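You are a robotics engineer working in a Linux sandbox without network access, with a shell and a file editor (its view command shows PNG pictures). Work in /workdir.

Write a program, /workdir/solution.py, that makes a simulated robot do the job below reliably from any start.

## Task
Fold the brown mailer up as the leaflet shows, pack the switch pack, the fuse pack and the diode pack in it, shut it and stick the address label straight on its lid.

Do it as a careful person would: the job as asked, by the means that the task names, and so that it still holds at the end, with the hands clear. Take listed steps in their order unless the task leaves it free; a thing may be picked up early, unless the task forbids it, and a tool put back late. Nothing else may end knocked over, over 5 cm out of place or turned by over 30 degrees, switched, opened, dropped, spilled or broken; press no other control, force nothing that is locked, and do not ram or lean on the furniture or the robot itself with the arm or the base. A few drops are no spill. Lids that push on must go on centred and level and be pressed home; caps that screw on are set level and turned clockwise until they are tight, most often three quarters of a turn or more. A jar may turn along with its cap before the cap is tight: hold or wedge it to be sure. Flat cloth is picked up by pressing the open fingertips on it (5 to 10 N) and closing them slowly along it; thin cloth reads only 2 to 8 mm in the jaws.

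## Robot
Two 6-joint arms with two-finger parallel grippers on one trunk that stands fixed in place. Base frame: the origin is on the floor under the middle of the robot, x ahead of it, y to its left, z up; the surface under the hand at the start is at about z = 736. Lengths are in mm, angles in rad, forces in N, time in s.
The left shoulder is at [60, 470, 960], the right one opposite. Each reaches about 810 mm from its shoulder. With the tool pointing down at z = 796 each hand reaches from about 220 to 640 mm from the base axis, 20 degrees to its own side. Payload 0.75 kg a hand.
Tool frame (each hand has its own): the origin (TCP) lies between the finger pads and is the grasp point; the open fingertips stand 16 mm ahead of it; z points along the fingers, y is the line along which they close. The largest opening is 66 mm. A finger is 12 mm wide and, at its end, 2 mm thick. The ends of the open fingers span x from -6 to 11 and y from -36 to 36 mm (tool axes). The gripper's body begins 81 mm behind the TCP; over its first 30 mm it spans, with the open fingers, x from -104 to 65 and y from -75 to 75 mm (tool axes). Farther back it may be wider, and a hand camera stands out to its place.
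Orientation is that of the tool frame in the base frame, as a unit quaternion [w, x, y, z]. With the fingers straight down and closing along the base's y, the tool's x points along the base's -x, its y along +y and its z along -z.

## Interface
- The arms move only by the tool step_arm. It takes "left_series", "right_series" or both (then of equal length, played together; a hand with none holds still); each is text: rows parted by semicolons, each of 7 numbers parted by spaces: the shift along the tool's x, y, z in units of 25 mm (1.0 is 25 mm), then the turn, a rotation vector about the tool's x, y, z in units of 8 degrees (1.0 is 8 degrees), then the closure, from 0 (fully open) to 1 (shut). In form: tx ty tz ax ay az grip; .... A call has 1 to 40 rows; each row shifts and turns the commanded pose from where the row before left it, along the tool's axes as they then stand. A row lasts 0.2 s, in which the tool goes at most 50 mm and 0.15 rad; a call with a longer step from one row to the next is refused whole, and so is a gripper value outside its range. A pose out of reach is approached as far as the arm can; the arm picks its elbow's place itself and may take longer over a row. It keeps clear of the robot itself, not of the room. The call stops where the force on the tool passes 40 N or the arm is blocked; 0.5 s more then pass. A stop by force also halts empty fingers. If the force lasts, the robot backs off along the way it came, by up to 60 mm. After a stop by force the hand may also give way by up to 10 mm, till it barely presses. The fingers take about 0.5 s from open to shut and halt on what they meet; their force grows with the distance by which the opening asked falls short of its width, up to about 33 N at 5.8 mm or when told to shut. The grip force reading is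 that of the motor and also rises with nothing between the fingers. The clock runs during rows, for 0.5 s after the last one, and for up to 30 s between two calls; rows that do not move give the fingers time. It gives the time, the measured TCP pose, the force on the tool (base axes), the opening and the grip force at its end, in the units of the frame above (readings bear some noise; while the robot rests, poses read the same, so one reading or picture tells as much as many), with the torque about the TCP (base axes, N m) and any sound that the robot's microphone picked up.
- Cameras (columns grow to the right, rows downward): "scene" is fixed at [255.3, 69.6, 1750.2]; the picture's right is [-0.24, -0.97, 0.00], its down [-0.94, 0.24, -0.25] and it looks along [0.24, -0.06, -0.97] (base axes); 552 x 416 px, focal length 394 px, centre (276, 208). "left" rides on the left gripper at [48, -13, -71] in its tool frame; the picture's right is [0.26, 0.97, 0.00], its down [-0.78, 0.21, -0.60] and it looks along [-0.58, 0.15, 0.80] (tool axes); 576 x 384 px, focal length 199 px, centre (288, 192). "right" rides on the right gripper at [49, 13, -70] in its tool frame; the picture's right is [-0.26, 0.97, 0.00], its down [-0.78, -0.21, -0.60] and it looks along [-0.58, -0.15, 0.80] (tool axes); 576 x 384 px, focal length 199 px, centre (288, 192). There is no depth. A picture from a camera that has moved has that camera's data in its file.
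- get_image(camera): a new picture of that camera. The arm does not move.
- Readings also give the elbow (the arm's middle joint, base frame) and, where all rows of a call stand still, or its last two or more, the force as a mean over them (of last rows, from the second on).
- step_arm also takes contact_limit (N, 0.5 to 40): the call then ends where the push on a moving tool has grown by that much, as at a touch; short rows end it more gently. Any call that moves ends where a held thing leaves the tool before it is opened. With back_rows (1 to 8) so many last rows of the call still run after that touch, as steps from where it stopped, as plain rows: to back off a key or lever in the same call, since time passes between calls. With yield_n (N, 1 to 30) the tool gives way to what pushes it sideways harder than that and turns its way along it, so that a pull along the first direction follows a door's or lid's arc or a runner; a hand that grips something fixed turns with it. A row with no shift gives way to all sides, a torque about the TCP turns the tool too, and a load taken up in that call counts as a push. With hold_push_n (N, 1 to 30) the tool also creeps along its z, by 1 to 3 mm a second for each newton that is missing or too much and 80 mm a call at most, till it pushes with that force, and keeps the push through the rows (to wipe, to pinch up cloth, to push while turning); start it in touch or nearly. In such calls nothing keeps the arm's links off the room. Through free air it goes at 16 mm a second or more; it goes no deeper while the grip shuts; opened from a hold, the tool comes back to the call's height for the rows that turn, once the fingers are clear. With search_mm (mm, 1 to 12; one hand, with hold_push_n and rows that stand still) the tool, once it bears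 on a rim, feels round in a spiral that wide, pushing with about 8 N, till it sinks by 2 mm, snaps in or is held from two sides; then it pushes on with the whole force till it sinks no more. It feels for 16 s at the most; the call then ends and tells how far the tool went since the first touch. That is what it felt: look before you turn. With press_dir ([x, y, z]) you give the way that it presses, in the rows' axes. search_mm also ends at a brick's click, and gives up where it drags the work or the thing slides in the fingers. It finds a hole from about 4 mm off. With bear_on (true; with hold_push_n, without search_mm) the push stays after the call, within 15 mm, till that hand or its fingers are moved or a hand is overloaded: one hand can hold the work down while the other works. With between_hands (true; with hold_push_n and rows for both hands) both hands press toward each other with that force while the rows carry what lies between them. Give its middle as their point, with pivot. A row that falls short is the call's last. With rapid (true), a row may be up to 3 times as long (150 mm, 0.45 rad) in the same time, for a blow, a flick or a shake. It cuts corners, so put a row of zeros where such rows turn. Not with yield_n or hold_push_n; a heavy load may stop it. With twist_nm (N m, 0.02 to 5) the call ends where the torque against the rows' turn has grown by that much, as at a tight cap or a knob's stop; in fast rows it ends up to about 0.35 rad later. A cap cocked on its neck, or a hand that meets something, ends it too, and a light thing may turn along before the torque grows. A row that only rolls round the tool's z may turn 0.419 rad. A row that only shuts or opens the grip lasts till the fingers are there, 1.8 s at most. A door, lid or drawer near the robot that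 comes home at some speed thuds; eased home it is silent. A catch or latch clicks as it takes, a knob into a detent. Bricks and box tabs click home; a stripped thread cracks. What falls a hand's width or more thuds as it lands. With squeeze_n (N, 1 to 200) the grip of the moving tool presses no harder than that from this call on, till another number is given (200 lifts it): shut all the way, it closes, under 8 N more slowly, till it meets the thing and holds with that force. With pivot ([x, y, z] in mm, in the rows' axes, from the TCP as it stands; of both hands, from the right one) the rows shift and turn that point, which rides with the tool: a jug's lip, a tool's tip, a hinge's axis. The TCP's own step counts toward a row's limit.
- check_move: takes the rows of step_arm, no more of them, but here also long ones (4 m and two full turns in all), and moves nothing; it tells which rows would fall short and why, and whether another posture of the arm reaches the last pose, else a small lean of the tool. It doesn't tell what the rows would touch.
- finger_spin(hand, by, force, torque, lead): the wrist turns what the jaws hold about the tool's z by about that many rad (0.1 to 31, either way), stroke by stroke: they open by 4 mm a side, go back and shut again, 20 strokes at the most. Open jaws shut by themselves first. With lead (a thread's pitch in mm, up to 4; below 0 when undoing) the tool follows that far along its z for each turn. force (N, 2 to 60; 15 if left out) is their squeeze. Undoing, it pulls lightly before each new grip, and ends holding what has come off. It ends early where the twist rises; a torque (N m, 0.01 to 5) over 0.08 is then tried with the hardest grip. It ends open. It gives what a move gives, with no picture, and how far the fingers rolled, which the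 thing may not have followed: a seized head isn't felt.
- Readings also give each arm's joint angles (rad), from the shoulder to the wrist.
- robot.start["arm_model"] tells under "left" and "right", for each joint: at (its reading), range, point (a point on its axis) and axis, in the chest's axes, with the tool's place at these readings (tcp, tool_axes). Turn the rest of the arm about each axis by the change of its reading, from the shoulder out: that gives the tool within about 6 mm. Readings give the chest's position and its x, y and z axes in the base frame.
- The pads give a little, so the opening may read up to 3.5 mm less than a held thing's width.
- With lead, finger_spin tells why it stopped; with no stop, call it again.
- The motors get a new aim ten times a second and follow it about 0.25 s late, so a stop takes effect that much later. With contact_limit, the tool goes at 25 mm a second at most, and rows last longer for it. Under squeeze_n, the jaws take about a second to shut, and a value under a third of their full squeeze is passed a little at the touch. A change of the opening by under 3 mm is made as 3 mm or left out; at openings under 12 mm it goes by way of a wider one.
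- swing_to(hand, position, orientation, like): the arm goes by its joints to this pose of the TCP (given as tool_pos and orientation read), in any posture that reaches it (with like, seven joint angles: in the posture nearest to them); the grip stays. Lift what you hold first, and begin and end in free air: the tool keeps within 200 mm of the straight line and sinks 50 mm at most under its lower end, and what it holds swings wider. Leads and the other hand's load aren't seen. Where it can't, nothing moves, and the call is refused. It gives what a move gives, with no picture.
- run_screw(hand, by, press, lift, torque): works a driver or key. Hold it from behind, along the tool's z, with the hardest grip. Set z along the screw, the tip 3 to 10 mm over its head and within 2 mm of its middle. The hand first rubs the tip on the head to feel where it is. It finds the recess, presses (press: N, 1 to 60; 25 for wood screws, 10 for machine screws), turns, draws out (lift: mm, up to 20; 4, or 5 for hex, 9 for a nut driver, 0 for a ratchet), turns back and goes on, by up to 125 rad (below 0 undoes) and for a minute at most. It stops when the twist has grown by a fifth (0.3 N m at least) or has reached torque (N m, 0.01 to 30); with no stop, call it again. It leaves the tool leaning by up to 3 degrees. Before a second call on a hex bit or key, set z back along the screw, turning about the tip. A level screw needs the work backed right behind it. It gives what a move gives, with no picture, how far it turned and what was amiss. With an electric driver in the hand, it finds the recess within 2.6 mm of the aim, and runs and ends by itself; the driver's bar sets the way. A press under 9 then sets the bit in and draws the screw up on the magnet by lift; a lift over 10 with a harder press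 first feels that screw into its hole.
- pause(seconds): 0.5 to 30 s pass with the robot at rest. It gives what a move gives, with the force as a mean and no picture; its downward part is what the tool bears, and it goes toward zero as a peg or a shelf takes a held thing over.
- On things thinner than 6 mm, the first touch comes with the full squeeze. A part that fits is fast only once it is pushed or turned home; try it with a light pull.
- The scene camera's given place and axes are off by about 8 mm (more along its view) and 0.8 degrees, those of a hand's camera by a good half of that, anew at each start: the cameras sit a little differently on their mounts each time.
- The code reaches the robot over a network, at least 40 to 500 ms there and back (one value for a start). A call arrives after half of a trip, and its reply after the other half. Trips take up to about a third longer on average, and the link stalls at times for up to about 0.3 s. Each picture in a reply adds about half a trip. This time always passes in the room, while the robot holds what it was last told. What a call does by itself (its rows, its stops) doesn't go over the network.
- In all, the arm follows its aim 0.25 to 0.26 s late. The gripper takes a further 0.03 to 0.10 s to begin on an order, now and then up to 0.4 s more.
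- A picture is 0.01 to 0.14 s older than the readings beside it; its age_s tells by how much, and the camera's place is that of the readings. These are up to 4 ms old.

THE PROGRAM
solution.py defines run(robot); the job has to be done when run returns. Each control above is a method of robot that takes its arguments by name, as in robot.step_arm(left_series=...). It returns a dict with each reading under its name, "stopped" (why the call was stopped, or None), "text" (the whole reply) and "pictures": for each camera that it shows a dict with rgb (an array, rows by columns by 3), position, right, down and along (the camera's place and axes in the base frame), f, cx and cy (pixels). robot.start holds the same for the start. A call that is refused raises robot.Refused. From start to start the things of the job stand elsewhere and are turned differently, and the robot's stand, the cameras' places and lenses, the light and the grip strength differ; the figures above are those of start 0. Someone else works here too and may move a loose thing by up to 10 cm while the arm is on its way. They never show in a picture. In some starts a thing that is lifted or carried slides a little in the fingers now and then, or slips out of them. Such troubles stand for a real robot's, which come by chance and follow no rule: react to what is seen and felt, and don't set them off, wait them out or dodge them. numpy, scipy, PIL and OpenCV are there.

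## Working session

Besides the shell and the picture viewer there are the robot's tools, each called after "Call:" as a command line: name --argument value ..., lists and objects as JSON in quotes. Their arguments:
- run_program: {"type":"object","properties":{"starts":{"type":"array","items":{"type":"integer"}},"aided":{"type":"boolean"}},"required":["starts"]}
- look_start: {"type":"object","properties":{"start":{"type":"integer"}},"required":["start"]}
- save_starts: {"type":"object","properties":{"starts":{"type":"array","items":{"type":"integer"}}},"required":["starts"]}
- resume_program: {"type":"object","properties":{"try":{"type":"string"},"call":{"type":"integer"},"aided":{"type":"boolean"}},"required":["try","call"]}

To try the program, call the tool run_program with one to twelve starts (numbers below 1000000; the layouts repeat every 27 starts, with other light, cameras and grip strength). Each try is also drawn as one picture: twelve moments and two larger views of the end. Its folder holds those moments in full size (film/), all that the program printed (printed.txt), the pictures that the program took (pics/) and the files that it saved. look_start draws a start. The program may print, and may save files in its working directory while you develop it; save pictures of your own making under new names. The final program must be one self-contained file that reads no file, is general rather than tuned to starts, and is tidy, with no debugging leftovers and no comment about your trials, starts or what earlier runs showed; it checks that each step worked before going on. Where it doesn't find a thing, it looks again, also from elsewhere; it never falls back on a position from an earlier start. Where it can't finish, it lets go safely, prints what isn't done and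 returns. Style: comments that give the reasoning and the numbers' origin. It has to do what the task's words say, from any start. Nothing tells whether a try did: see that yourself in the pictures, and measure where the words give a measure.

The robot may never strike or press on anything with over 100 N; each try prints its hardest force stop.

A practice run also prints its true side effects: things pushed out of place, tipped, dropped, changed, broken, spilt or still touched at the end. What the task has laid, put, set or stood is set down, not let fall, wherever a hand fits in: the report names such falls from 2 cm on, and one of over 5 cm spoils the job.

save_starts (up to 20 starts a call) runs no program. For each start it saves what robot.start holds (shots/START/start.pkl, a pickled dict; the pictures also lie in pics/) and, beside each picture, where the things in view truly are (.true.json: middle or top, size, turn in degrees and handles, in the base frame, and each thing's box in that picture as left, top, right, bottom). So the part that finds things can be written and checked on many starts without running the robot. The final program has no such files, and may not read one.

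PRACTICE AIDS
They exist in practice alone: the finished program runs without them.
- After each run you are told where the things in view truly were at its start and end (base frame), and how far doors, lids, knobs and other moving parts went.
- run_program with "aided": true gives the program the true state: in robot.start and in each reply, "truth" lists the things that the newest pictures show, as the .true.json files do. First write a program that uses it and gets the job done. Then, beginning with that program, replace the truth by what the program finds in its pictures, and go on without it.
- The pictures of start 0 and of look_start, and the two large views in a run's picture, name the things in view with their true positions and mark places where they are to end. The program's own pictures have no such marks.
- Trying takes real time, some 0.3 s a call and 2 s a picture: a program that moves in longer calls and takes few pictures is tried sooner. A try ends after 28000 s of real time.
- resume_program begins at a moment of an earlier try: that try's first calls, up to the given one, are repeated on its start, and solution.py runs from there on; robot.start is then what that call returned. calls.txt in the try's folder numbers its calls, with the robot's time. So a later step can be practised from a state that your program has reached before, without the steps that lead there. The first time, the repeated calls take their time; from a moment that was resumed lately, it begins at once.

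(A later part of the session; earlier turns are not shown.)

```bash
cd /workdir && grep -e ' tow ' -e engage runs/101_start2/log.txt | cut -c1-200 | sed -n '4,9p;$p'; python3 dev/tr4.py 101_start2 578 592 | cut -c1-200; echo;  python3 dev/tr4.py 101_start2 191 204 | cut -c1-200; grep -e engage runs/101_start9/log.txt | tail -1;  python3 dev/tr4.py 101_start9 715 728 | cut -c1-200
```

```text
179 325s tow R@[28,-94,2] az-90 el0 r90 f0(360.0,40.0)/-60.0
185 333s engage L@[-58,200,0] az120 el15 r270 f20 R@[140,-25,3] az30 el54 r135 f0
215 407s tow R@[55,-94,2] az-90 el0 r90 f0(360.0,40.0)/-60.0
221 416s engage L@[-25,200,0] az120 el15 r270 f20 R@[140,-25,3] az30 el54 r135 f0
257 508s tow R@[55,-94,2] az-102 el0 r90 f0(380.0,-140.0)/100.0
264 524s engage R@[58,200,0] az120 el22 r135 f20 L@[140,-25,3] az-30 el54 r225 f0
586 1158s tow R@[-55,-94,2] az-65 el0 r270 f0(340.0,60.0)/-100.0
579 M2,-4,1/2/0 r -37,-53,84 e1,0,-1 f-1,-4,2 w32
582 M-3,-1,1/-0/0 r -38,-51,83 e0,2,-2 f-1,-6,-4 w32
583 M-3,-1,1/-0/0 r -54,-50,42 e1,2,-2 f2,5,3 w32
584 M-3,-1,1/-0/0 r -55,-52,43 e0,0,0 f2,23,3 w32
585 M20,-76,2/100/0 r 83,-120,44 e1,-1,1 f0,11,4 w2
586 M-3,1,1/1/0 r -39,-54,84 e-1,0,-1 f-20,5,-4 w32
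589 M52,23,53/-35/89 l -55,-53,87 e0,0,-2 f-7,-7,1 w31 r 142,77,139 e1,-1,-1 f-8,11,-6 w0 tip89

192 M3,1,1/0/0 l -73,221,91 e0,0,1 f6,7,-2 w0 r 139,-28,5 e0,-1,0 f2,-17,18 w0
193 M3,1,1/0/0 l -52,180,84 e2,1,4 f14,15,-8 w0 r 139,-28,5 e0,-1,0 f0,-18,18 w0
194 M3,1,1/0/0 l -55,179,75 e-1,-1,-4 f0,-1,3 w0 r 139,-28,5 e0,-1,0 f2,-18,18 w0
195 M3,1,1/0/0 l -53,181,85 e1,1,6 f-1,2,-6 w0 r 139,-28,5 e0,-1,0 f1,-17,17 w0
196 M3,1,1/0/0 l -54,180,78 e0,0,-1 f-6,-6,4 w0 r 139,-28,5 e0,-1,0 f2,-18,18 w0
197 M3,1,1/0/0 l -54,148,103 e0,1,0 f11,13,-8 w0 r 139,-28,5 e0,-1,0 f2,-17,18 w0 B48
198 M3,1,1/0/0 l -54,147,105 e0,0,1 f11,13,-7 w0 r 139,-28,5 e0,-1,0 f2,-16,17 w0
199 M1,-58,1/23/0 l -53,-26,64 e16,-120,-57 f2,4,6 w0 r 136,-28,5 e-3,-1,0 f-2,-7,16 w0 B92
200 M1,-58,1/23/0 l -53,-26,64 e16,-120,-57 f3,4,5 w0 r 136,-28,5 e-3,-1,0 f-1,-7,17 w0
201 M1,-58,2/23/0 l -58,-10,74 e11,-104,-47 f-3,-1,-5 w0 r 136,-28,5 e-3,-1,0 f-2,-8,16 w0 B78
202 M1,-58,2/23/1 l -69,94,124 e-1,0,3 f1,-2,-6 w0 r 136,-28,5 e-3,-1,0 f-1,-7,15 w0
203 M1,-58,2/23/0 l -69,94,124 e-1,0,3 f0,-2,-6 w0 r 147,-22,48 e1,0,2 f0,-3,-5 w0 B48
204 M1,-58,1/23/0 l -69,94,124 e-1,0,3 f0,-2,-6 w0 r 51,-51,189 e0,0,3 f-10,17,3 w66
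713 1427s engage R@[30,214,0] az70 el0 r90 f0 L@[-80,-30,66] az-120 el43 r270 f0
715 M2,-1,1/-0/0 l -79,-29,74 e1,0,1 f0,-15,5 w0 r 46,74,186 e2,1,-2 f2,-2,3 w60
716 M2,-1,1/-0/0 l -78,-30,67 e2,-1,0 f-1,6,10 w0 r 46,74,186 e2,1,-2 f2,-3,3 w60 Lt90 Li90
717 M2,-1,1/-0/0 l -78,-30,67 e2,-1,0 f-2,2,11 w0 r 46,74,186 e2,1,-2 f1,-1,3 w60
720 M2,1,1/-0/0 l -78,-27,67 e2,-1,0 f-1,1,12 w0 r 46,73,184 e3,1,-1 f3,-1,3 w60
721 M2,1,1/-0/0 l -78,-27,67 e2,-1,0 f-1,3,11 w0 r 33,47,163 e0,1,0 f-2,2,4 w60
722 M2,1,1/-0/0 l -78,-27,67 e2,-1,0 f0,3,12 w0 r 31,40,159 e1,1,-1 f0,2,4 w60 lid3
723 M2,-3,1/-2/0 l -79,-27,67 e1,-1,0 f-2,2,11 w0 r 27,-47,72 e-23,19,-55 f5,4,30 w66 lid80 tuck98 Lw93
724 M3,-4,1/-2/0 l -79,-27,67 e1,-1,0 f0,1,11 w0 r 50,-65,129 e-1,0,3 f-4,0,-7 w66
725 M3,-3,1/-2/0 l -85,-41,106 e1,-1,0 f1,17,-8 w0 r 50,-65,129 e-1,0,3 f-4,1,-7 w66 Lw91
726 M3,-3,1/-2/0 l -85,-41,106 e1,-1,0 f0,18,-7 w0 r 108,-38,148 e-2,1,3 f-11,-5,-4 w66
727 M3,-3,1/-2/0 l -52,-121,154 e1,0,-3 f-1,14,-4 w66 r 108,-38,148 e-2,1,3 f-10,-4,-3 w66
```

```bash
cd /workdir && ls runs/101_start2/film | head -20; grep -n "^589" runs/101_start2/calls.txt | cut -c1-300; python3 - <<'E'
import pickle
h=open('runs/101_start2/log.pkl','rb')
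while True:
    try: e=pickle.load(h)
    except EOFError: break
    if e['n'] in (586,589): print(e['n'],e['time'],e['left_joint angles'],e['right_joint angles'],e['text'][:300].replace('\n','|'),e.get('heard'))
E
cat dev/t_pick.py | head -20; ls runs/101_start2/pics | tail -30 | tr '\n' ' '
```

```text
00_0s.png
01_138s.png
02_365s.png
03_568s.png
04_729s.png
05_817s.png
06_907s.png
07_997s.png
08_1123s.png
09_1166s.png
10_1181s.png
11_1188s.png
589:589 1165.6 s step_arm
586 1157.9 [-0.017, -0.278, 0.0, 1.977, 0.028, 1.435, -0.038] [1.171, 0.785, 0.0, 1.141, 0.077, 0.759, -0.307] time: 1157.9|left_tool_pos: [334.0, 469.4, 1026.3]|left_orientation: [0.004, 0.008, 1.0, -0.014]|left_wrist_force: [10.7, -0.6, 2.5]|left_ft_torque: [-0.09, -0.27, 0.04]|left_gripper_width: 66.0|left_grip_force: 0.1|left_joint angles: [-0.017, -0.278, 0.0, 1.977, 0.028, 1.435, -0.038]|left_elbow: [3 None
589 1165.6 [0.956, 0.375, 0.0, 1.796, 0.019, 0.951, 2.349] [0.443, 0.74, 0.0, 1.501, 1.225, 1.403, 0.887] time: 1165.6|left_tool_pos: [298.2, 127.7, 848.5]|left_orientation: [-0.008, -0.646, 0.763, -0.009]|left_wrist_force: [-5.9, 8.5, 1.2]|left_mean force: [-6.41, 10.08, 0.71]|left_ft_torque: [-0.23, -0.18, -0.02]|left_gripper_width: 31.0|left_grip_force: 0.0|left_joint angles: [0.956, 0.375, 0.0, 1.79 None
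import sys,os,gzip,pickle; sys.path[:0]=['/workdir','/workdir/dev']
from solution import *; import solution as S
def bench(f):
    st=pickle.load(gzip.open(f'/workdir/runs/{f}.gz' if '/' in f else f'/workdir/mock/{f}.gz')); os.environ['STATE']=f; os.chdir('/tmp')
    class R: start=st['arms'][0]['reply']; Refused=KeyError
    return begin(R,Job)
if __name__=='__main__':
  tray=Mailer().bent({n:90 for n in NAMES if 'wall' in n or 'ear' in n}).bent({'front wall':89})
  for n in PACKS: w=placing(tray,n,pack_grips()).ways; print(n,[(int(s[0]),round(np.degrees(np.arcsin(-a[2,2]))),round(float(c),1)) for s,a,c in zip(w.spot,w.axes,w.cost)])
  print(spreading(tray).ways.cost)
  for s in range(27):
    b=bench(str(s)); o=[]
    for n in PACKS:
        w=placing(tray,n,pack_grips()).ways; t=''
        for yaw in (0,180):
            b.packs[n]=b.packs[n]@turn(Z,yaw); t+=''.join(sorted({p.arm.name[0] for p in b.picks(n,w)}))+'/'
        o.append(t)
    print(s,*o,ps(b.label),*[f'{p.arm.name[0]}{heading(-p.grip.axes[0,:3,2])+90:.0f}' for p in b.picks('label',label_grips())][:7])
601_left.json 601_left.png 606_left.json 606_left.png 608_scene.json 608_scene.png 609_right.json 609_right.png 615_scene.json 615_scene.png 616_right.json 616_right.png 618_scene.json 618_scene.png 619_right.json 619_right.png 620_left.json 620_left.png 622_scene.json 622_scene.png 624_scene.json 624_scene.png 626_scene.json 626_scene.png 628_scene.json 628_scene.png 630_scene.json 630_scene.png 632_scene.json 632_scene.png 
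```

```bash
cd /workdir && python3 dev/sheet.py 3 0.8 runs/101_start2/pics/{615_scene,616_right,618_scene,619_right,620_left,622_scene}.png
```

```text
(no output)
```

View /workdir/v/s.png

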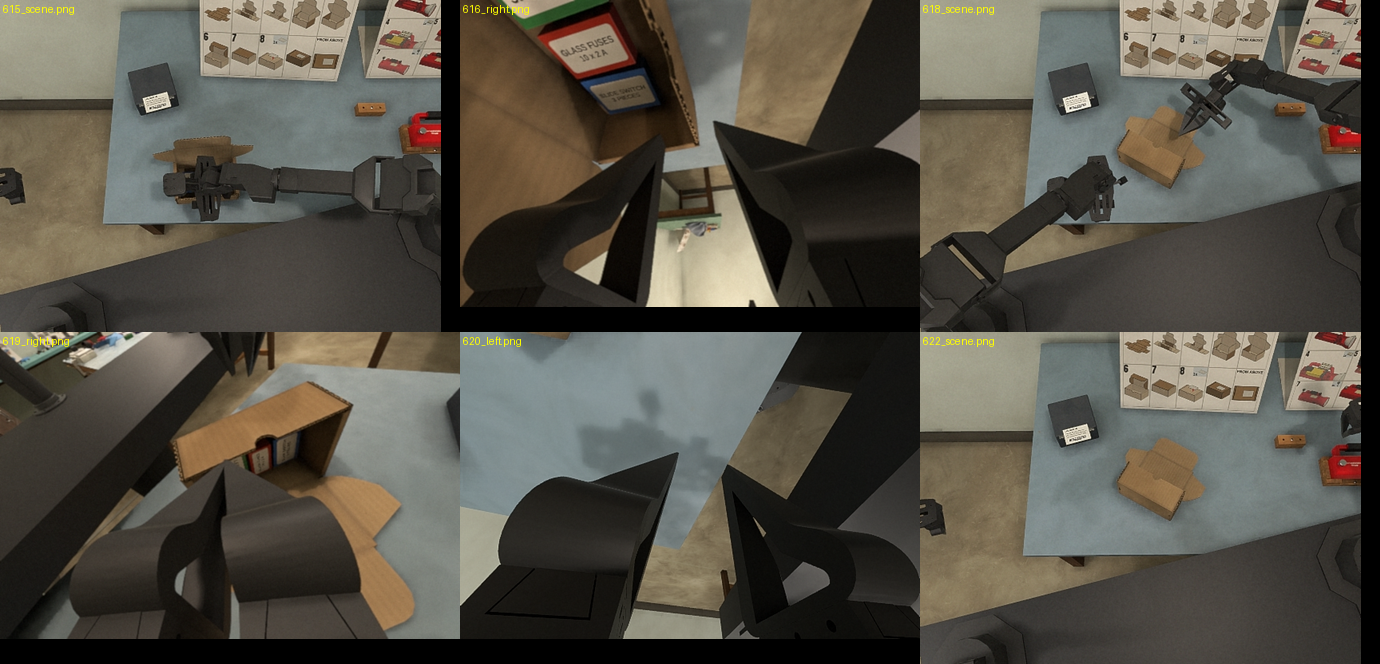

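```bash
cd /workdir && cat > dev/lp.py <<'E'
import pickle
def entries(run):
    h=open(f'/workdir/runs/{run}/log.pkl','rb'); E={}
    while True:
        try: e=pickle.load(h)
        except Exception: return E
        E[e['n']]=e
E
cat > /tmp/a.py <<'E'
import sys; sys.path[:0]=['/workdir/dev']
from t_pick import *; from lp import entries
E=entries('101_start2'); b=bench('101_start2/state_578')
b.mailer=Mailer(*E[589]['mailer']); print(ps(b.mailer.pose),astr(b.mailer.angles),E[586]['true'][0]['centre'],E[586]['true'][0]['yaw'])
for a in b.rig.arms: a.q=E[586]['cmd'][a.name][1]; a.foot=E[589]['cmd'][a.name][6]; print(twist_of(a.foot@inverse(a.usual_foot))*[57,57,57,1,1,1],a.q,E[589]['cmd'][a.name][1])
L,R=b.rig.arms; R.gap=32; L.gap=66
for a,g in((L,32),(R,0)):
    o=b.rig.other(a)
    j=b.route(a,E[589]['cmd'][a.name][1],g,o.balls(o.q,66))
    print(len(j),b.clearance(a,j,32,o.balls(o.q,66)).round())
E
python3 /tmp/a.py
```

```text
(339.4,62.6)/-99.2 F89 B90 RBe89 RFe89 Ro90 Rt87 Ri92 LBe89 LFe89 Lo90 Lt85 Li95 [342.0, 63.0, 747.0] -99.0
[ 0.  0.  0.  0. -0.  0.] [ 0.  -0.1  1.8  0.   1.4  0. ] [-1.   0.6  1.6  0.   1.  -2.4]
[ 0.   0.   0.  -0.   0.4  0.1] [ 1.2  1.   0.9  0.1  0.8 -0.3] [0.4 0.9 1.3 1.2 1.4 0.9]
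14 [162. 171. 179. 177. 153. 129. 106.  76.  44.  14. -13. -25. -35. -50.]
35 [ 29.  32.  49.  62.  60.  59.  87.  79.  72.  67.  63.  60.  59.  59.  62.  67.  73.  80.  89.  98. 110. 122. 136. 149. 149. 149. 149. 123. 109. 102.  89.  72.  60.  38.  28.]
```

```bash
cd /workdir && cat >> /tmp/a.py <<'E'
for k in range(8):
    b=bench('101_start2/state_578'); b.mailer=Mailer(*E[589]['mailer']); b.random=np.random.default_rng(k)
    for a in b.rig.arms: a.q=E[586]['cmd'][a.name][1]
    L,R=b.rig.arms; R.gap=32; L.gap=66
    j=b.route(R,E[589]['cmd']['right'][1],0,L.balls(L.q,66)); c=b.clearance(R,j,32,L.balls(L.q,66)); print(len(j),c.min().round(),c.argmin())
print(E[589]['time']-E[588]['time'])
print(np.c_[j,apply(inverse(b.mailer.pose)@R.tool(j),TIP)].round(2)[::2])
E
python3 /tmp/a.py | tail -28; sed -n 76,92p src/30*.py
```

```text
(339.4,62.6)/-99.2 F89 B90 RBe89 RFe89 Ro90 Rt87 Ri92 LBe89 LFe89 Lo90 Lt85 Li95 [342.0, 63.0, 747.0] -99.0
[ 0.  0.  0.  0. -0.  0.] [ 0.  -0.1  1.8  0.   1.4  0. ] [-1.   0.6  1.6  0.   1.  -2.4]
[ 0.   0.   0.  -0.   0.4  0.1] [ 1.2  1.   0.9  0.1  0.8 -0.3] [0.4 0.9 1.3 1.2 1.4 0.9]
14 [162. 171. 179. 177. 153. 129. 106.  76.  44.  14. -13. -25. -35. -50.]
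35 [ 29.  32.  49.  62.  60.  59.  87.  79.  72.  67.  63.  60.  59.  59.  62.  67.  73.  80.  89.  98. 110. 122. 136. 149. 149. 149. 149. 123. 109. 102.  89.  72.  60.  38.  28.]
35 28.0 34
35 28.0 34
35 28.0 34
35 28.0 34
35 28.0 34
35 28.0 34
35 28.0 34
35 28.0 34

# The fingers' tips, middles and roots and the hand's body; they suffice for coarse checks.
SPARSE = np.r_[4, 7, 16, 19, 24:39]


def moved_balls(pose, balls):
    centres = balls[:, :3] @ np.swapaxes(pose[..., :3, :3], -1, -2) + pose[..., None, :3, 3]
    return np.concatenate([centres, np.broadcast_to(balls[:, 3:], centres.shape[:-1] + (1,))], -1)


FOREARM_BALLS = np.array([(0, 0, z, 40) for z in (0, 60, 120, 180, 240)], float)


def balls_apart(a, b):
    """The least gap between two sets of balls."""
    gaps = norm(a[..., :, None, :3] - b[..., None, :, :3]) - a[..., :, None, 3] - b[..., None, :, 3]
    return gaps.min((-1, -2))Traceback (most recent call last):
  File "/tmp/a.py", line 16, in <module>
    print(E[589]['time']-E[588]['time'])
                         ~~~~~~^^^^^^^^
KeyError: 'time'
```

```bash
cd /workdir && sed -i "s/E\[588\]\['time'\]/E[586]['time']/; s/^print(np.c_/np.set_printoptions(precision=2); print(np.c_/" /tmp/a.py && python3 /tmp/a.py | tail -19; grep -n "^58[5-9]" runs/101_start2/calls.txt; sed -n 1,62p src/30*.py
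```

```text
7.699999999999818
[[  1.17   0.92   0.95   0.09   0.79  -0.29 -41.79 -51.03 115.94]
 [  1.17   0.82   0.95   0.09   0.79  -0.29 -48.11 -49.07 179.07]
 [  1.17   0.72   0.95   0.09   0.79  -0.29 -48.29 -48.66 242.54]
 [  1.13   0.66   0.96   0.14   0.82  -0.23 -34.86 -39.18 272.27]
 [  1.06   0.63   1.     0.25   0.88  -0.11 -12.65 -22.44 270.56]
 [  0.99   0.61   1.03   0.36   0.94   0.     8.93  -9.07 271.95]
 [  0.92   0.58   1.06   0.47   1.     0.11  29.58   1.61 276.59]
 [  0.86   0.55   1.1    0.58   1.06   0.23  49.22  10.35 284.53]
 [  0.79   0.52   1.13   0.69   1.12   0.34  67.89  17.82 295.72]
 [  0.72   0.5    1.16   0.8    1.19   0.46  85.83  24.66 310.02]
 [  0.65   0.47   1.19   0.91   1.25   0.57 103.38  31.35 327.21]
 [  0.58   0.44   1.23   1.01   1.31   0.69 120.98  38.27 346.99]
 [  0.51   0.41   1.26   1.12   1.37   0.8  139.13  45.61 368.96]
 [  0.44   0.38   1.29   1.23   1.43   0.92 158.35  53.43 392.7 ]
 [  0.44   0.52   1.29   1.23   1.43   0.92 146.67  70.13 331.51]
 [  0.44   0.66   1.29   1.23   1.43   0.92 139.83  79.75 268.1 ]
 [  0.44   0.8    1.29   1.23   1.43   0.92 137.96  82.11 203.67]
 [  0.44   0.93   1.29   1.23   1.43   0.92 141.1   77.15 139.44]]
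585:585 1155.5 s step_arm
586:586 1157.9 s step_arm
587:587 1158.0 s get_image
588:588 1158.1 s get_image
589:589 1165.6 s step_arm
# ---------------------------------------------------------------------------
# The arms' kinematics and shape
# ---------------------------------------------------------------------------
# Six joints: waist, shoulder, elbow, forearm roll, wrist pitch, tool roll.  At
# zero the arm points straight up.  The lengths
# follow from the joints' places in robot.start["arm_model"].

UPPER_ARM, FOREARM, HAND = 305.85, 300.0, 199.7
JOINT_AXES = Z, Y, Y, Z, Y, Z
SHOULDER = {'left': np.array([60.0, 470.0, 960.0]), 'right': np.array([60.0, -470.0, 960.0])}
# The joints' ranges less a margin.  The wrist pitch stays well above zero and
# the elbow bent, because the robot's own solver loses its way at both.
JOINT_LOW = np.array([-2.6, -1.2, 0.3, -2.95, 0.3, -2.95])
JOINT_HIGH = np.array([2.6, 1.37, 2.7, 2.95, 2.1, 2.95])

OPEN = 66.0
# A fingertip is a chisel edge at this z of the tool, between these two x.
TIP_Z, TIP_X = 15.5, (-1.0, 8.5)
TIP = np.array([np.mean(TIP_X), 0.0, TIP_Z])
FINGER_TAPER = 0.38  # how much thicker a finger gets per mm from its tip


def link_frames(shoulder, q):
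    """The frames of the six joints and, last, of the tool."""
    frames = [shift(shoulder)]
    for j, (axis, length) in enumerate(zip(JOINT_AXES, (0, 0, UPPER_ARM, FOREARM, 0, 0))):
        frames.append(frames[-1] @ shift(length * Z) @ turn(axis, np.degrees(q[..., j])))
    return frames[1:] + [frames[-1] @ shift(HAND * Z)]


def forward(shoulder, q):
    return link_frames(shoulder, q)[-1]


def backward(shoulder, tool):
    """Joints for a tool pose, elbow up and wrist pitch positive.  Out of reach,
    the elbow comes out straight, which is outside its allowed range."""
    wrist = apply(tool, -HAND * Z) - shoulder
    cos_elbow = np.clip((dot(wrist, wrist) - UPPER_ARM ** 2 - FOREARM ** 2) / (2 * UPPER_ARM * FOREARM), -1, 1)
    waist, elbow = np.arctan2(wrist[..., 1], wrist[..., 0]), np.arccos(cos_elbow)
    lift = (np.arctan2(norm(wrist[..., :2]), wrist[..., 2])
            - np.arctan2(FOREARM * np.sin(elbow), UPPER_ARM + FOREARM * cos_elbow))
    forearm = (turn(Z, np.degrees(waist)) @ turn(Y, np.degrees(lift + elbow)))[..., :3, :3]
    m = np.swapaxes(forearm, -1, -2) @ tool[..., :3, :3]
    return np.stack([waist, lift, elbow, np.arctan2(m[..., 1, 2], m[..., 0, 2]),
                     np.arccos(np.clip(m[..., 2, 2], -1, 1)), np.arctan2(m[..., 2, 1], -m[..., 2, 0])], -1)


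def joint_margin(q):
    """How far (rad) the nearest joint is from its end.  The wrist bends less toward
    the side of the big camera, which would meet the forearm."""
    camera_side = 2.1 - 0.55 * np.clip(-1.3 * np.cos(q[..., 5]), 0, 1) - q[..., 4]
    return np.minimum(np.minimum(q - JOINT_LOW, JOINT_HIGH - q).min(-1), camera_side)


def trunk_gap(shoulder, tool):
    """The robot keeps the centre line of an arm 222 mm from the base's axis.  This is how much farther it is."""
    wrist = apply(tool, -HAND * Z)
    points = [shoulder + share * (wrist - shoulder) for share in (0.7, 0.85, 1)]
    return norm(np.array(points + [apply(tool, -HAND / 2 * Z), tool[..., :3, 3]]) * LEVEL).min(0) - 222
```

```bash
cd /workdir && python3 - <<'E'
exec(open('dev/ed.py').read())
sub('dev/x_one.py',"    if ROWS: fine(","    if 'FINE' in globals(): fine(FINE,ROWS)\n    elif ROWS: fine(")
E
echo "ROWS=3; PICS=0; COUNT=1; FINE='approach'" > dev/opts.py; ./go.sh x_one 101_start2/state_578
```

```text
583 1153s tow R@[-55,-94,2] az-65 el0 r270 f0(340.0,60.0)/-100.0
584 1160s engage R@[112,169,0] az20 el0 r270 f40 L@[-55,-94,2] az-90 el0 r270 f0
596 1190s FOLD 578 fold right wing t @584 -> 
```

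Call:
resume_program --try "101_start2" --call 578 --aided true

```text
start 2: the program crashed; ended at 1185 s after 34 calls; force stops 0; side effects: none; picture: runs/102_start2/film.png
truly, at the start (base frame, mm): brown mailer middle [334.0, -116.0, 747.0], turned -86.0 degrees; switch pack middle [418.0, 158.0, 754.0], turned 167.0 degrees; brown mailer inside top [338.0, -116.0, 749.0], turned -86.0 degrees; fuse pack middle [510.0, 154.0, 754.0], turned 154.0 degrees; diode pack middle [340.0, 193.0, 754.0], turned -176.0 degrees; address label middle [586.0, 145.0, 821.0], turned -88.0 degrees; brown mailer back wall middle [417.0, -110.0, 747.0], turned to -0.0 degrees (shut 90.0, open 0.0); brown mailer front wall middle [251.0, -123.0, 747.0], turned to 0.0 degrees (shut 90.0, open 0.0); brown mailer left outer wall middle [325.0, -2.0, 747.0], turned to -0.0 degrees (shut 90.0, open 0.0); brown mailer left back ear middle [407.0, -8.0, 747.0], turned to 0.0 degrees (shut 90.0, open 0.0); brown mailer left front ear middle [244.0, -21.0, 747.0], turned to -0.0 degrees (shut 90.0, open 0.0); brown mailer left wall top middle [322.0, 33.0, 747.0], turned to -0.0 degrees (shut 90.0, open 0.0); brown mailer right outer wall middle [343.0, -231.0, 747.0], turned to -0.0 degrees (shut 90.0, open 0.0); brown mailer right back ear middle [423.0, -212.0, 747.0], turned to 0.0 degrees (shut 90.0, open 0.0); brown mailer right front ear middle [260.0, -225.0, 747.0], turned to -0.0 degrees (shut 90.0, open 0.0); brown mailer lid middle [498.0, -104.0, 747.0], turned to -0.0 degrees (shut 90.0, open 0.0)
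truly, at the end (base frame, mm): brown mailer middle [354.0, -18.0, 799.0], turned -128.0 degrees; brown mailer inside top [355.0, -18.0, 795.0], turned -128.0 degrees; address label middle [586.0, 145.0, 821.0], turned -88.0 degrees; thumb screw middle [322.0, -543.0, 804.0], turned -104.0 degrees; case cover middle [312.0, -645.0, 805.0], turned -104.0 degrees; grip clip middle [367.0, -622.0, 789.0], turned -104.0 degrees; thumb screw middle [288.0, -681.0, 804.0], turned -104.0 degrees; torch body middle [312.0, -645.0, 783.0], turned -104.0 degrees; leaflet middle [591.0, -720.0, 879.0], turned -104.0 degrees; brown mailer right wall top middle [354.0, -120.0, 800.0], turned to 87.1 degrees (shut 90.0, open 0.0); brown mailer right lid wing middle [384.0, -162.0, 748.0], turned to 1.3 degrees (shut 90.0, open 0.0); brown mailer right outer wall middle [327.0, -103.0, 799.0], turned to 89.6 degrees (shut 90.0, open 0.0)
truly, parts that move: brown mailer back wall turns from 90 (shut) to 0 (open) degrees: -0 at the start, -0 to 140.4 on the way, 89.3 at the end; brown mailer front wall turns from 90 (shut) to 0 (open) degrees: 0 at the start, 0 to 135.7 on the way, 89.5 at the end; brown mailer left outer wall turns from 90 (shut) to 0 (open) degrees: -0 at the start, -0.2 to 90.4 on the way, 89.6 at the end; brown mailer left back ear turns from 90 (shut) to 0 (open) degrees: 0 at the start, -1 to 145.4 on the way, 89.4 at the end; brown mailer left front ear turns from 90 (shut) to 0 (open) degrees: -0 at the start, -1.6 to 148.8 on the way, 89.4 at the end; brown mailer left wall top turns from 90 (shut) to 0 (open) degrees: -0 at the start, -0 to 84.6 on the way, 84.6 at the end; brown mailer right outer wall turns from 90 (shut) to 0 (open) degrees: -0 at the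 start, -0.2 to 90.3 on the way, 89.6 at the end; brown mailer right back ear turns from 90 (shut) to 0 (open) degrees: 0 at the start, -8.6 to 139.2 on the way, 89.4 at the end
test
```

```bash
cd /workdir; ./j.sh; python3 dev/tr4.py 102_start2 590 615 | cut -c1-150
```

```text
== 102_start2
610 1180s approach tip13 T13|lid-5 tip26 T26|lid-2 tip45 T45|tip62 T62|tip73 T73|tip89 T89
578 fold right wing t -> tip89
610 1180s SETBACK the mailer has moved
590 M2,-4,1/2/0 r -38,-52,83 e0,1,-1 f0,4,2 w31
593 M-3,-1,1/-0/0 r -38,-51,83 e0,1,-2 f-3,-27,-3 w31
594 M-3,-1,1/-0/0 r -54,-51,43 e1,1,0 f1,-4,4 w31
595 M20,-75,2/99/1 r 83,-119,42 e2,1,-2 f1,16,4 w2
596 M-1,0,1/-0/0 r -38,-55,83 e0,0,-2 f-20,4,-3 w32
599 M0,2,3/0/2 r -3,-31,67 e-144,-108,-72 f-19,6,-5 w29
600 M-1,4,13/0/13 r 29,-14,59 e-112,-92,-81 f-17,7,-5 w23 tip13
601 M18,12,24/-7/26 l -192,-9,163 e-137,43,74 f-5,-10,0 w44 r 54,-1,64 e-87,-78,-76 f-16,7,-2 w20 lid-5 tip26
602 M41,15,37/-17/45 l -109,-28,119 e-54,25,30 f-6,-8,-1 w37 r 79,9,67 e-62,-68,-72 f-9,7,-4 w16 lid-2 tip45
603 M52,19,46/-21/62 l -55,-53,87 e0,-1,-2 f-8,-7,1 w32 r 98,22,79 e-43,-56,-61 f-14,10,-5 w12 tip62
604 M55,26,50/-23/73 l -55,-53,87 e0,-1,-2 f-8,-7,1 w32 r 114,38,96 e-27,-39,-43 f-10,10,-6 w7 tip73
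605 M75,29,53/-28/89 l -55,-53,87 e0,-1,-2 f-8,-7,2 w32 r 131,60,120 e-10,-17,-20 f-9,12,-7 w2 lid-0 Rw1 tip89
606 M75,29,53/-28/89 l -55,-53,87 e0,-1,-2 f-9,-7,0 w32 r 142,77,138 e1,0,-1 f-10,11,-7 w0
607 M75,29,53/-28/89 l -55,-53,87 e0,-1,-2 f-9,-7,1 w32 r 142,77,138 e1,0,-1 f-9,11,-6 w0
611 M-2,54,53/0/89
```

```bash
cd /workdir && cat > dev/moved.py <<'E'
"""moved.py prefix: when loose things moved, before their delivery"""
import sys,glob,os,numpy as np; from lp import entries
for d in sorted(glob.glob(f'/workdir/runs/{sys.argv[1]}*')):
    r=os.path.basename(d); E=entries(r); old={}; o=[]
    L=[l.split() for l in open(d+'/log.txt') if any(k in l for k in(' drag ',' tow ',' FOLD ',' DELIVER ',' engage '))]
    for n,e in E.items():
        for t in e.get('truth') or []:
            if 'mailer' in t['name'] or 'centre' not in t or 'screw' in t['name'] or 'leaflet' in t['name']: continue
            p=np.r_[t['centre'],t.get('yaw',0)]; q,m=old.get(t['name'],(p,0)); old[t['name']]=p,n; dd=p-q; dd[3]=(dd[3]+180)%360-180
            w=next((l for l in L if int(l[0])>=n),['']*5); W=next((l for l in L if int(l[0])>=n and l[2] in('FOLD','DELIVER')),['']*5)
            if abs(dd).max()>4 and not(W[2]=='DELIVER' and W[4] in t['name'] and w[2]!='tow'): o.append(f"{m}-{n} {t['name'].split()[0]} {dd.round().astype(int).tolist()} {w[2]}".replace(', ',','))
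    print(r,'; '.join(o))
E
python3 dev/moved.py 101; cat src/58*.py
```

```text
101_start1 180-181 diode [0,14,0,4] FOLD; 183-184 diode [-4,29,0,9] FOLD; 184-185 diode [-1,17,0,14] FOLD
101_start2 176-177 diode [20,15,0,-5] tow; 561-562 switch [16,-8,0,-3] DELIVER; 584-585 switch [-27,145,0,101] tow; 584-585 fuse [4,93,0,99] tow; 584-585 diode [31,42,0,100] tow; 588-589 switch [41,-71,20,-32] FOLD; 588-589 fuse [19,-61,18,-33] FOLD; 588-589 diode [0,-52,21,-34] FOLD
101_start3 202-203 fuse [-35,5,0,1] tow; 212-213 fuse [-5,-1,0,0] FOLD
101_start4 
101_start5 126-127 switch [1,3,0,5] drag; 261-262 fuse [-34,28,0,2] tow; 262-263 switch [-45,11,0,27] tow; 262-263 fuse [-99,29,0,9] tow; 262-263 diode [-7,10,0,0] tow; 451-452 switch [-29,0,0,-1] tow; 491-492 switch [-33,-18,0,5] tow; 538-539 diode [2,-5,7,0] engage; 559-560 switch [5,7,1,6] DELIVER
101_start6 440-441 diode [-5,9,0,4] tow; 450-451 diode [-1,3,0,5] FOLD; 550-551 diode [-1,13,-1,-4] FOLD; 592-593 switch [66,105,1,81] tow; 615-616 switch [19,0,0,0] DELIVER; 622-623 switch [17,-50,2,-10] tow; 622-623 fuse [18,-42,2,-10] tow; 639-640 switch [-3,5,0,3] DELIVER; 647-648 switch [-79,215,1,98] tow; 647-648 fuse [-38,174,1,98] tow; 647-648 diode [-3,124,1,98] tow; 651-652 switch [20,-20,0,12] FOLD; 651-652 fuse [28,-19,0,12] FOLD; 651-652 diode [37,-20,0,12] FOLD; 707-708 switch [82,-168,0,-42] tow; 707-708 fuse [54,-167,0,-42] tow; 707-708 diode [25,-161,1,-42] tow; 717-718 switch [12,-8,0,0] FOLD; 717-718 fuse [12,-8,0,0] FOLD; 717-718 diode [12,-7,0,0] FOLD; 737-738 diode [-5,1,0,-3] FOLD
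101_start7 
101_start9 571-572 switch [18,4,0,-4] DELIVER; 609-610 switch [-71,157,1,67] tow; 609-610 fuse [-39,127,1,68] tow; 609-610 diode [-9,97,1,67] tow; 613-614 switch [5,-2,0,0] engage; 613-614 fuse [5,-1,0,0] engage; 613-614 diode [5,-1,0,0] engage; 687-688 switch [66,-221,2,-40] tow; 687-688 fuse [42,-209,2,-39] tow; 687-688 diode [20,-195,2,-39] tow; 703-704 switch [10,-12,-1,0] FOLD; 703-704 fuse [10,-12,-1,0] FOLD; 703-704 diode [11,-12,-1,0] FOLD
# ---------------------------------------------------------------------------
# Planning: which arm, which way, and where the mailer has to lie for it
# ---------------------------------------------------------------------------
# A task is one stroke, or two for the two hands (the second mostly holds the
# mailer down).  A station is a pose of the mailer on the table.

# mismatch tells from the two hands' spots what it costs to use them together.
# lift is how far the holding hand raises its part of the mailer while the other gets underneath.
Task = namedtuple('Task', 'strokes mismatch lift', defaults=(lambda a, b: 0, 0))
# anchor is the frame in which the stroke is told, if that is not the mailer's.
Part = namedtuple('Part', 'arm stroke way anchor', defaults=[None])


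def no_nearer_than(distance):
    return lambda a, b: np.where(norm(a - b) > distance, 0, np.inf)


def way_costs(room, arm, stroke, stations):
    """How awkward each way of the stroke is for the arm, by station and way; inf if it cannot be done."""
    wrists = np.array([apply(key.tool, -HAND * Z) for key in stroke.keys], np.float32)
    shoulders = apply(inverse(stations), arm.shoulder).astype(np.float32)
    station, way = np.nonzero(np.all([norm(w - shoulders[:, None]) < 598 for w in wrists], 0))
    strain, before = np.zeros(len(way)), None
    balls = SPARSE[4 * stroke.picking:]  # to pick a thing up, the fingers have to come near it
    for key in stroke.keys:
        tool = stations[station] @ key.tool[way]
        q = arm.solve(tool)
        tip = apply(tool, fingertip(stroke.ways.finger[way], key.gap))
        # Each of these is 1 at its limit and 0 where there is room to spare.
        tight = [1 - joint_margin(q) / 0.12,
                 (35 - room.clearance(moved_balls(tool, hand_balls(key.gap)[balls]))) / 25,
                 (25 - trunk_gap(arm.shoulder, tool)) / 15,
                 (abs(q - (q if before is None else before)).max(-1) - 0.5) / 0.4,
                 (40 - room.from_edge[room.cells(tip)]) / 25 * (tip[:, 2] < room.table_z + 8) * (not stroke.picking)]
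        strain = np.max([strain, *tight], 0)
        station, way, strain, before = (values[strain < 1] for values in (station, way, strain, q))
    costs = np.full((len(stations), len(stroke.ways.cost)), np.inf)
    # The arms were calibrated with the forearm rolled by up to 1.6 rad, and an arm that is
    # nearly straight has little say in how hard it pushes.
    costs[station, way] = (stroke.ways.cost[way] + 4 * strain ** 2 + 0.3 * before[:, 3] ** 2
                           + 5 * np.maximum(0.9 - before[:, 2], 0) ** 2)
    if stroke.toll and len(way):
        station, way = np.unique(station), np.unique(way)
        costs[np.ix_(station, way)] += stroke.toll(arm, some(stroke.ways, way), stations[station])
    return costs


def holding_costs(room, arm, stroke, track):
    """The same for keeping hold from the start of a track up to each of its poses.  No joint may flip on the way."""
    costs = way_costs(room, arm, stroke, track)
    costs[1:][abs(np.diff(arm.solve(track[:, None] @ stroke.keys[2].tool), axis=0)).max(-1) > 0.6] = np.inf
    return np.maximum.accumulate(costs)


def swept_balls(arm, stroke, ways, station):
    """The room that the arm takes in the course of each of these ways."""
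    keys = stroke.keys[::-1][::1 + len(stroke.keys) // 8]
    return np.concatenate([arm.balls(arm.solve(station @ key.tool[ways]), key.gap, SPARSE) for key in keys], -2)


def cheapest(costs, count):
    order = np.argsort(costs)[:count]
    return order[np.isfinite(costs[order])]


def pair_up(arms, task, costs, stations):
    """The cheapest ways that keep the arms clear of each other at all these stations.  Gives the cost and the parts."""
    strokes = task.strokes
    # A little chance in the short list keeps it from being all of one kind.
    ways = [cheapest(c + np.random.default_rng(0).uniform(0, 3, len(c)), 100) for c in costs]
    if not all(map(len, ways)):
        return np.inf, None
    if len(strokes) == 1:
        return costs[0].min(), [Part(arms[0], strokes[0], costs[0].argmin())]
    total = (costs[0][ways[0], None] + costs[1][ways[1]]
             + task.mismatch(strokes[0].ways.spot[ways[0], None], strokes[1].ways.spot[ways[1]]))
    first, second = ([swept_balls(*part, station).astype(np.float32) for station in stations]
                     for part in zip(arms, strokes, ways))
    best = (np.inf, None)
    for k, row in enumerate(total):
        worth = np.flatnonzero(row < best[0])
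        if len(worth):
            apart = np.min([balls_apart(a[k], b[worth]) for a, b in zip(first, second)], 0)
            row = row[worth] + np.where(apart > 10, 4 * np.maximum((35 - apart) / 25, 0) ** 2, np.inf)
            if row.min() < best[0]:
                best = (row.min(), list(map(Part, arms, strokes, (ways[0][k], ways[1][worth[row.argmin()]]))))
    return best


def has_room(room, task, stations):
    """Whether the mailer can go through the task's shapes at these stations."""
    return np.all([room.crowding(key.shape, stations) < 1 for key in task.strokes[0].keys[2::3]], 0)


def cast_task(room, arms, task, station):
    """Share a task out among the arms.  Gives the cost and the parts."""
    if not has_room(room, task, station[None]):
        return np.inf, None
    return min((pair_up(order, task, [way_costs(room, *part, station[None])[0] for part in zip(order, task.strokes)],
                        [station]) for order in (arms, arms[::-1])), key=lambda option: option[0])


def drag_spots(shape):
    """Where fingertips can press the mailer to drag it: on small panels that lie flat on the table, or on the
    shut box.  Also gives how far apart two of them have to be to turn it, and a spot near its centre of mass."""
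    if shape.shut:
        return rectangle_corners((130, 72), BOX_HEIGHT), 140.0, BOX_HEIGHT * Z
    spots = [shape.corners(name).mean(0) * LEVEL + CARD * Z for name in NAMES
             if shape.corners(name)[:, 2].max() < 6 and name.endswith(('ear', 'wing', 'er wall'))]
    return np.reshape(spots, (-1, 3)), 240.0, np.array([0, 80 if shape.angles['bottom'] > 5 else 25, CARD])


def hold_strain(room, arms, shape, stations):
    """Roughly how hard it is to shift and to turn the mailer at these stations: from 0 (easy) to 1 (impossible)."""
    towing = np.full(len(stations), np.inf)
    for count, stroke, arm in itertools.product((4, 24), handles(shape), arms[::-1]):
        dear = towing > 3
        towing[dear] = np.minimum(towing[dear], way_costs(room, arm, stroke.thinned(count), stations[dear]).min(1, initial=np.inf))
    spots, spread, _ = drag_spots(shape)
    there = apply(stations[:, None], spots)
    left, right = np.maximum([(norm((there - shoulder) * LEVEL) - 600) / 60 for shoulder in SHOULDER.values()],
                             np.maximum((45 - room.from_edge[room.cells(there)]) / 25, 0.25))
    a, b = np.nonzero(norm(spots - spots[:, None]) > spread)
    turning = np.minimum(np.clip(towing / 6 - 0.5, 0, 1), np.maximum(left[:, a], right[:, b]).min(1, initial=1))
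    return np.minimum(turning, np.minimum(left, right).min(1, initial=1)), turning


class Stations:
    """A grid of stations, and the shortest way to slide the mailer to each of them."""

    TICKS = np.arange(200, 621, 20.0), np.arange(-420, 161, 20.0), np.arange(0, 360, 10.0)
    LEVER = 2.5  # mm of sliding that a degree of turning counts as

    def __init__(self, room, arms, mailer, shunned=()):
        self.room, self.arms, self.start = room, arms, mailer.pose
        x, y, yaw = np.meshgrid(*self.TICKS, indexing='ij')
        self.poses = lying(x, y, room.table_z, yaw).reshape(-1, 4, 4)
        self.crowding = np.concatenate([room.crowding(mailer, part) for part in np.array_split(self.poses, 30)])
        free, strains = self.crowding < 1, np.ones((2, x.size))
        strains[:, free] = np.maximum(self.crowding[free], hold_strain(room, arms, mailer.at(np.eye(4)), self.poses[free]))
        for pose in shunned:
            strains[1, self.apart(self.poses, pose) < 36] = 1
        toll, turning_toll = np.where(strains < 1, 1 + 30 * strains ** 2, np.inf)
        self.crowding = strains[0]
        index = np.arange(x.size).reshape(x.shape)
        links = []
        for step in itertools.product((-1, 0, 1), repeat=3):
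            a, b = index.ravel(), np.roll(index, step, (0, 1, 2)).ravel()
            length = self.apart(self.poses[a], self.poses[b])
            tolls = np.maximum(turning_toll[a], turning_toll[b]) if step[2] else toll[b]
            links.append(np.c_[a, b, length * np.where(length > 0, tolls, 0)][length < 40])
        near = np.flatnonzero(self.apart(self.poses, self.start) < 36)
        links.append(np.c_[np.full(len(near), x.size), near, (self.apart(self.poses[near], self.start) + 1) * toll[near]])
        a, b, length = np.concatenate(links).T
        use = np.isfinite(length) & (length > 0)
        graph = sparse.csr_matrix((length[use], (a[use].astype(int), b[use].astype(int))), (x.size + 1,) * 2)
        effort, self.previous = dijkstra(graph, indices=x.size, return_predecessors=True)
        self.effort = effort[:-1]

    @classmethod
    def apart(cls, a, b):
        return np.hypot(norm(a[..., :2, 3] - b[..., :2, 3]), cls.LEVER * wrap(yaw_of(a) - yaw_of(b)))

    @classmethod
    def in_steps(cls, track, step):
        return np.concatenate([track[:1]] + [between(a, b, np.linspace(0, 1, int(cls.apart(a, b) / step) + 2)[1:])
                                             for a, b in zip(track, track[1:])])

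    def track(self, goal):
        """The poses on the way from the start to a station."""
        if goal == len(self.poses):
            return self.start[None]
        return np.concatenate([self.track(self.previous[goal]), self.poses[[goal]]])

    def best_for(self, tasks, random):
        """A station that serves the first of the tasks and as many as possible of those after it."""
        open_to = np.flatnonzero(np.isfinite(self.effort))
        stations = random.permutation(open_to)[:1500]
        costs = self.effort[stations] / 200 + 6 * self.crowding[stations] ** 2
        rounds = []
        for task in tasks:
            alone = np.array([[way_costs(self.room, arm, stroke.thinned(60), self.poses[stations]).min(1, initial=np.inf)
                               for stroke in task.strokes] for arm in self.arms])
            costs = costs + (alone[:, 0] + alone[::-1, 1:].sum(1)).min(0)
            keep = cheapest(costs, 600)
            keep = keep[has_room(self.room, task, self.poses[stations[keep]])][:400] if len(keep) else keep
            if not len(keep):
                break
            stations, costs = stations[keep], costs[keep]
            rounds.append((task, stations, costs))
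        # So far each arm was taken by itself; the best few stations now have to pass the full test.
        served = {}
        for _, stations, _ in rounds:
            for station in stations[[k * k for k in range(8) if k * k < len(stations)]]:
                if station not in served:
                    costs = (cast_task(self.room, self.arms, task, self.poses[station])[0] for task, _, _ in rounds)
                    gains = np.cumsum([9 - cost for cost in itertools.takewhile(np.isfinite, costs)])
                    served[station] = max(gains, default=-np.inf) - self.effort[station] / 200 - 6 * self.crowding[station] ** 2
        if max(served.values(), default=-np.inf) == -np.inf:
            raise Setback('there is no place on the table where the arms can do this')
        return max(served, key=served.get)
```

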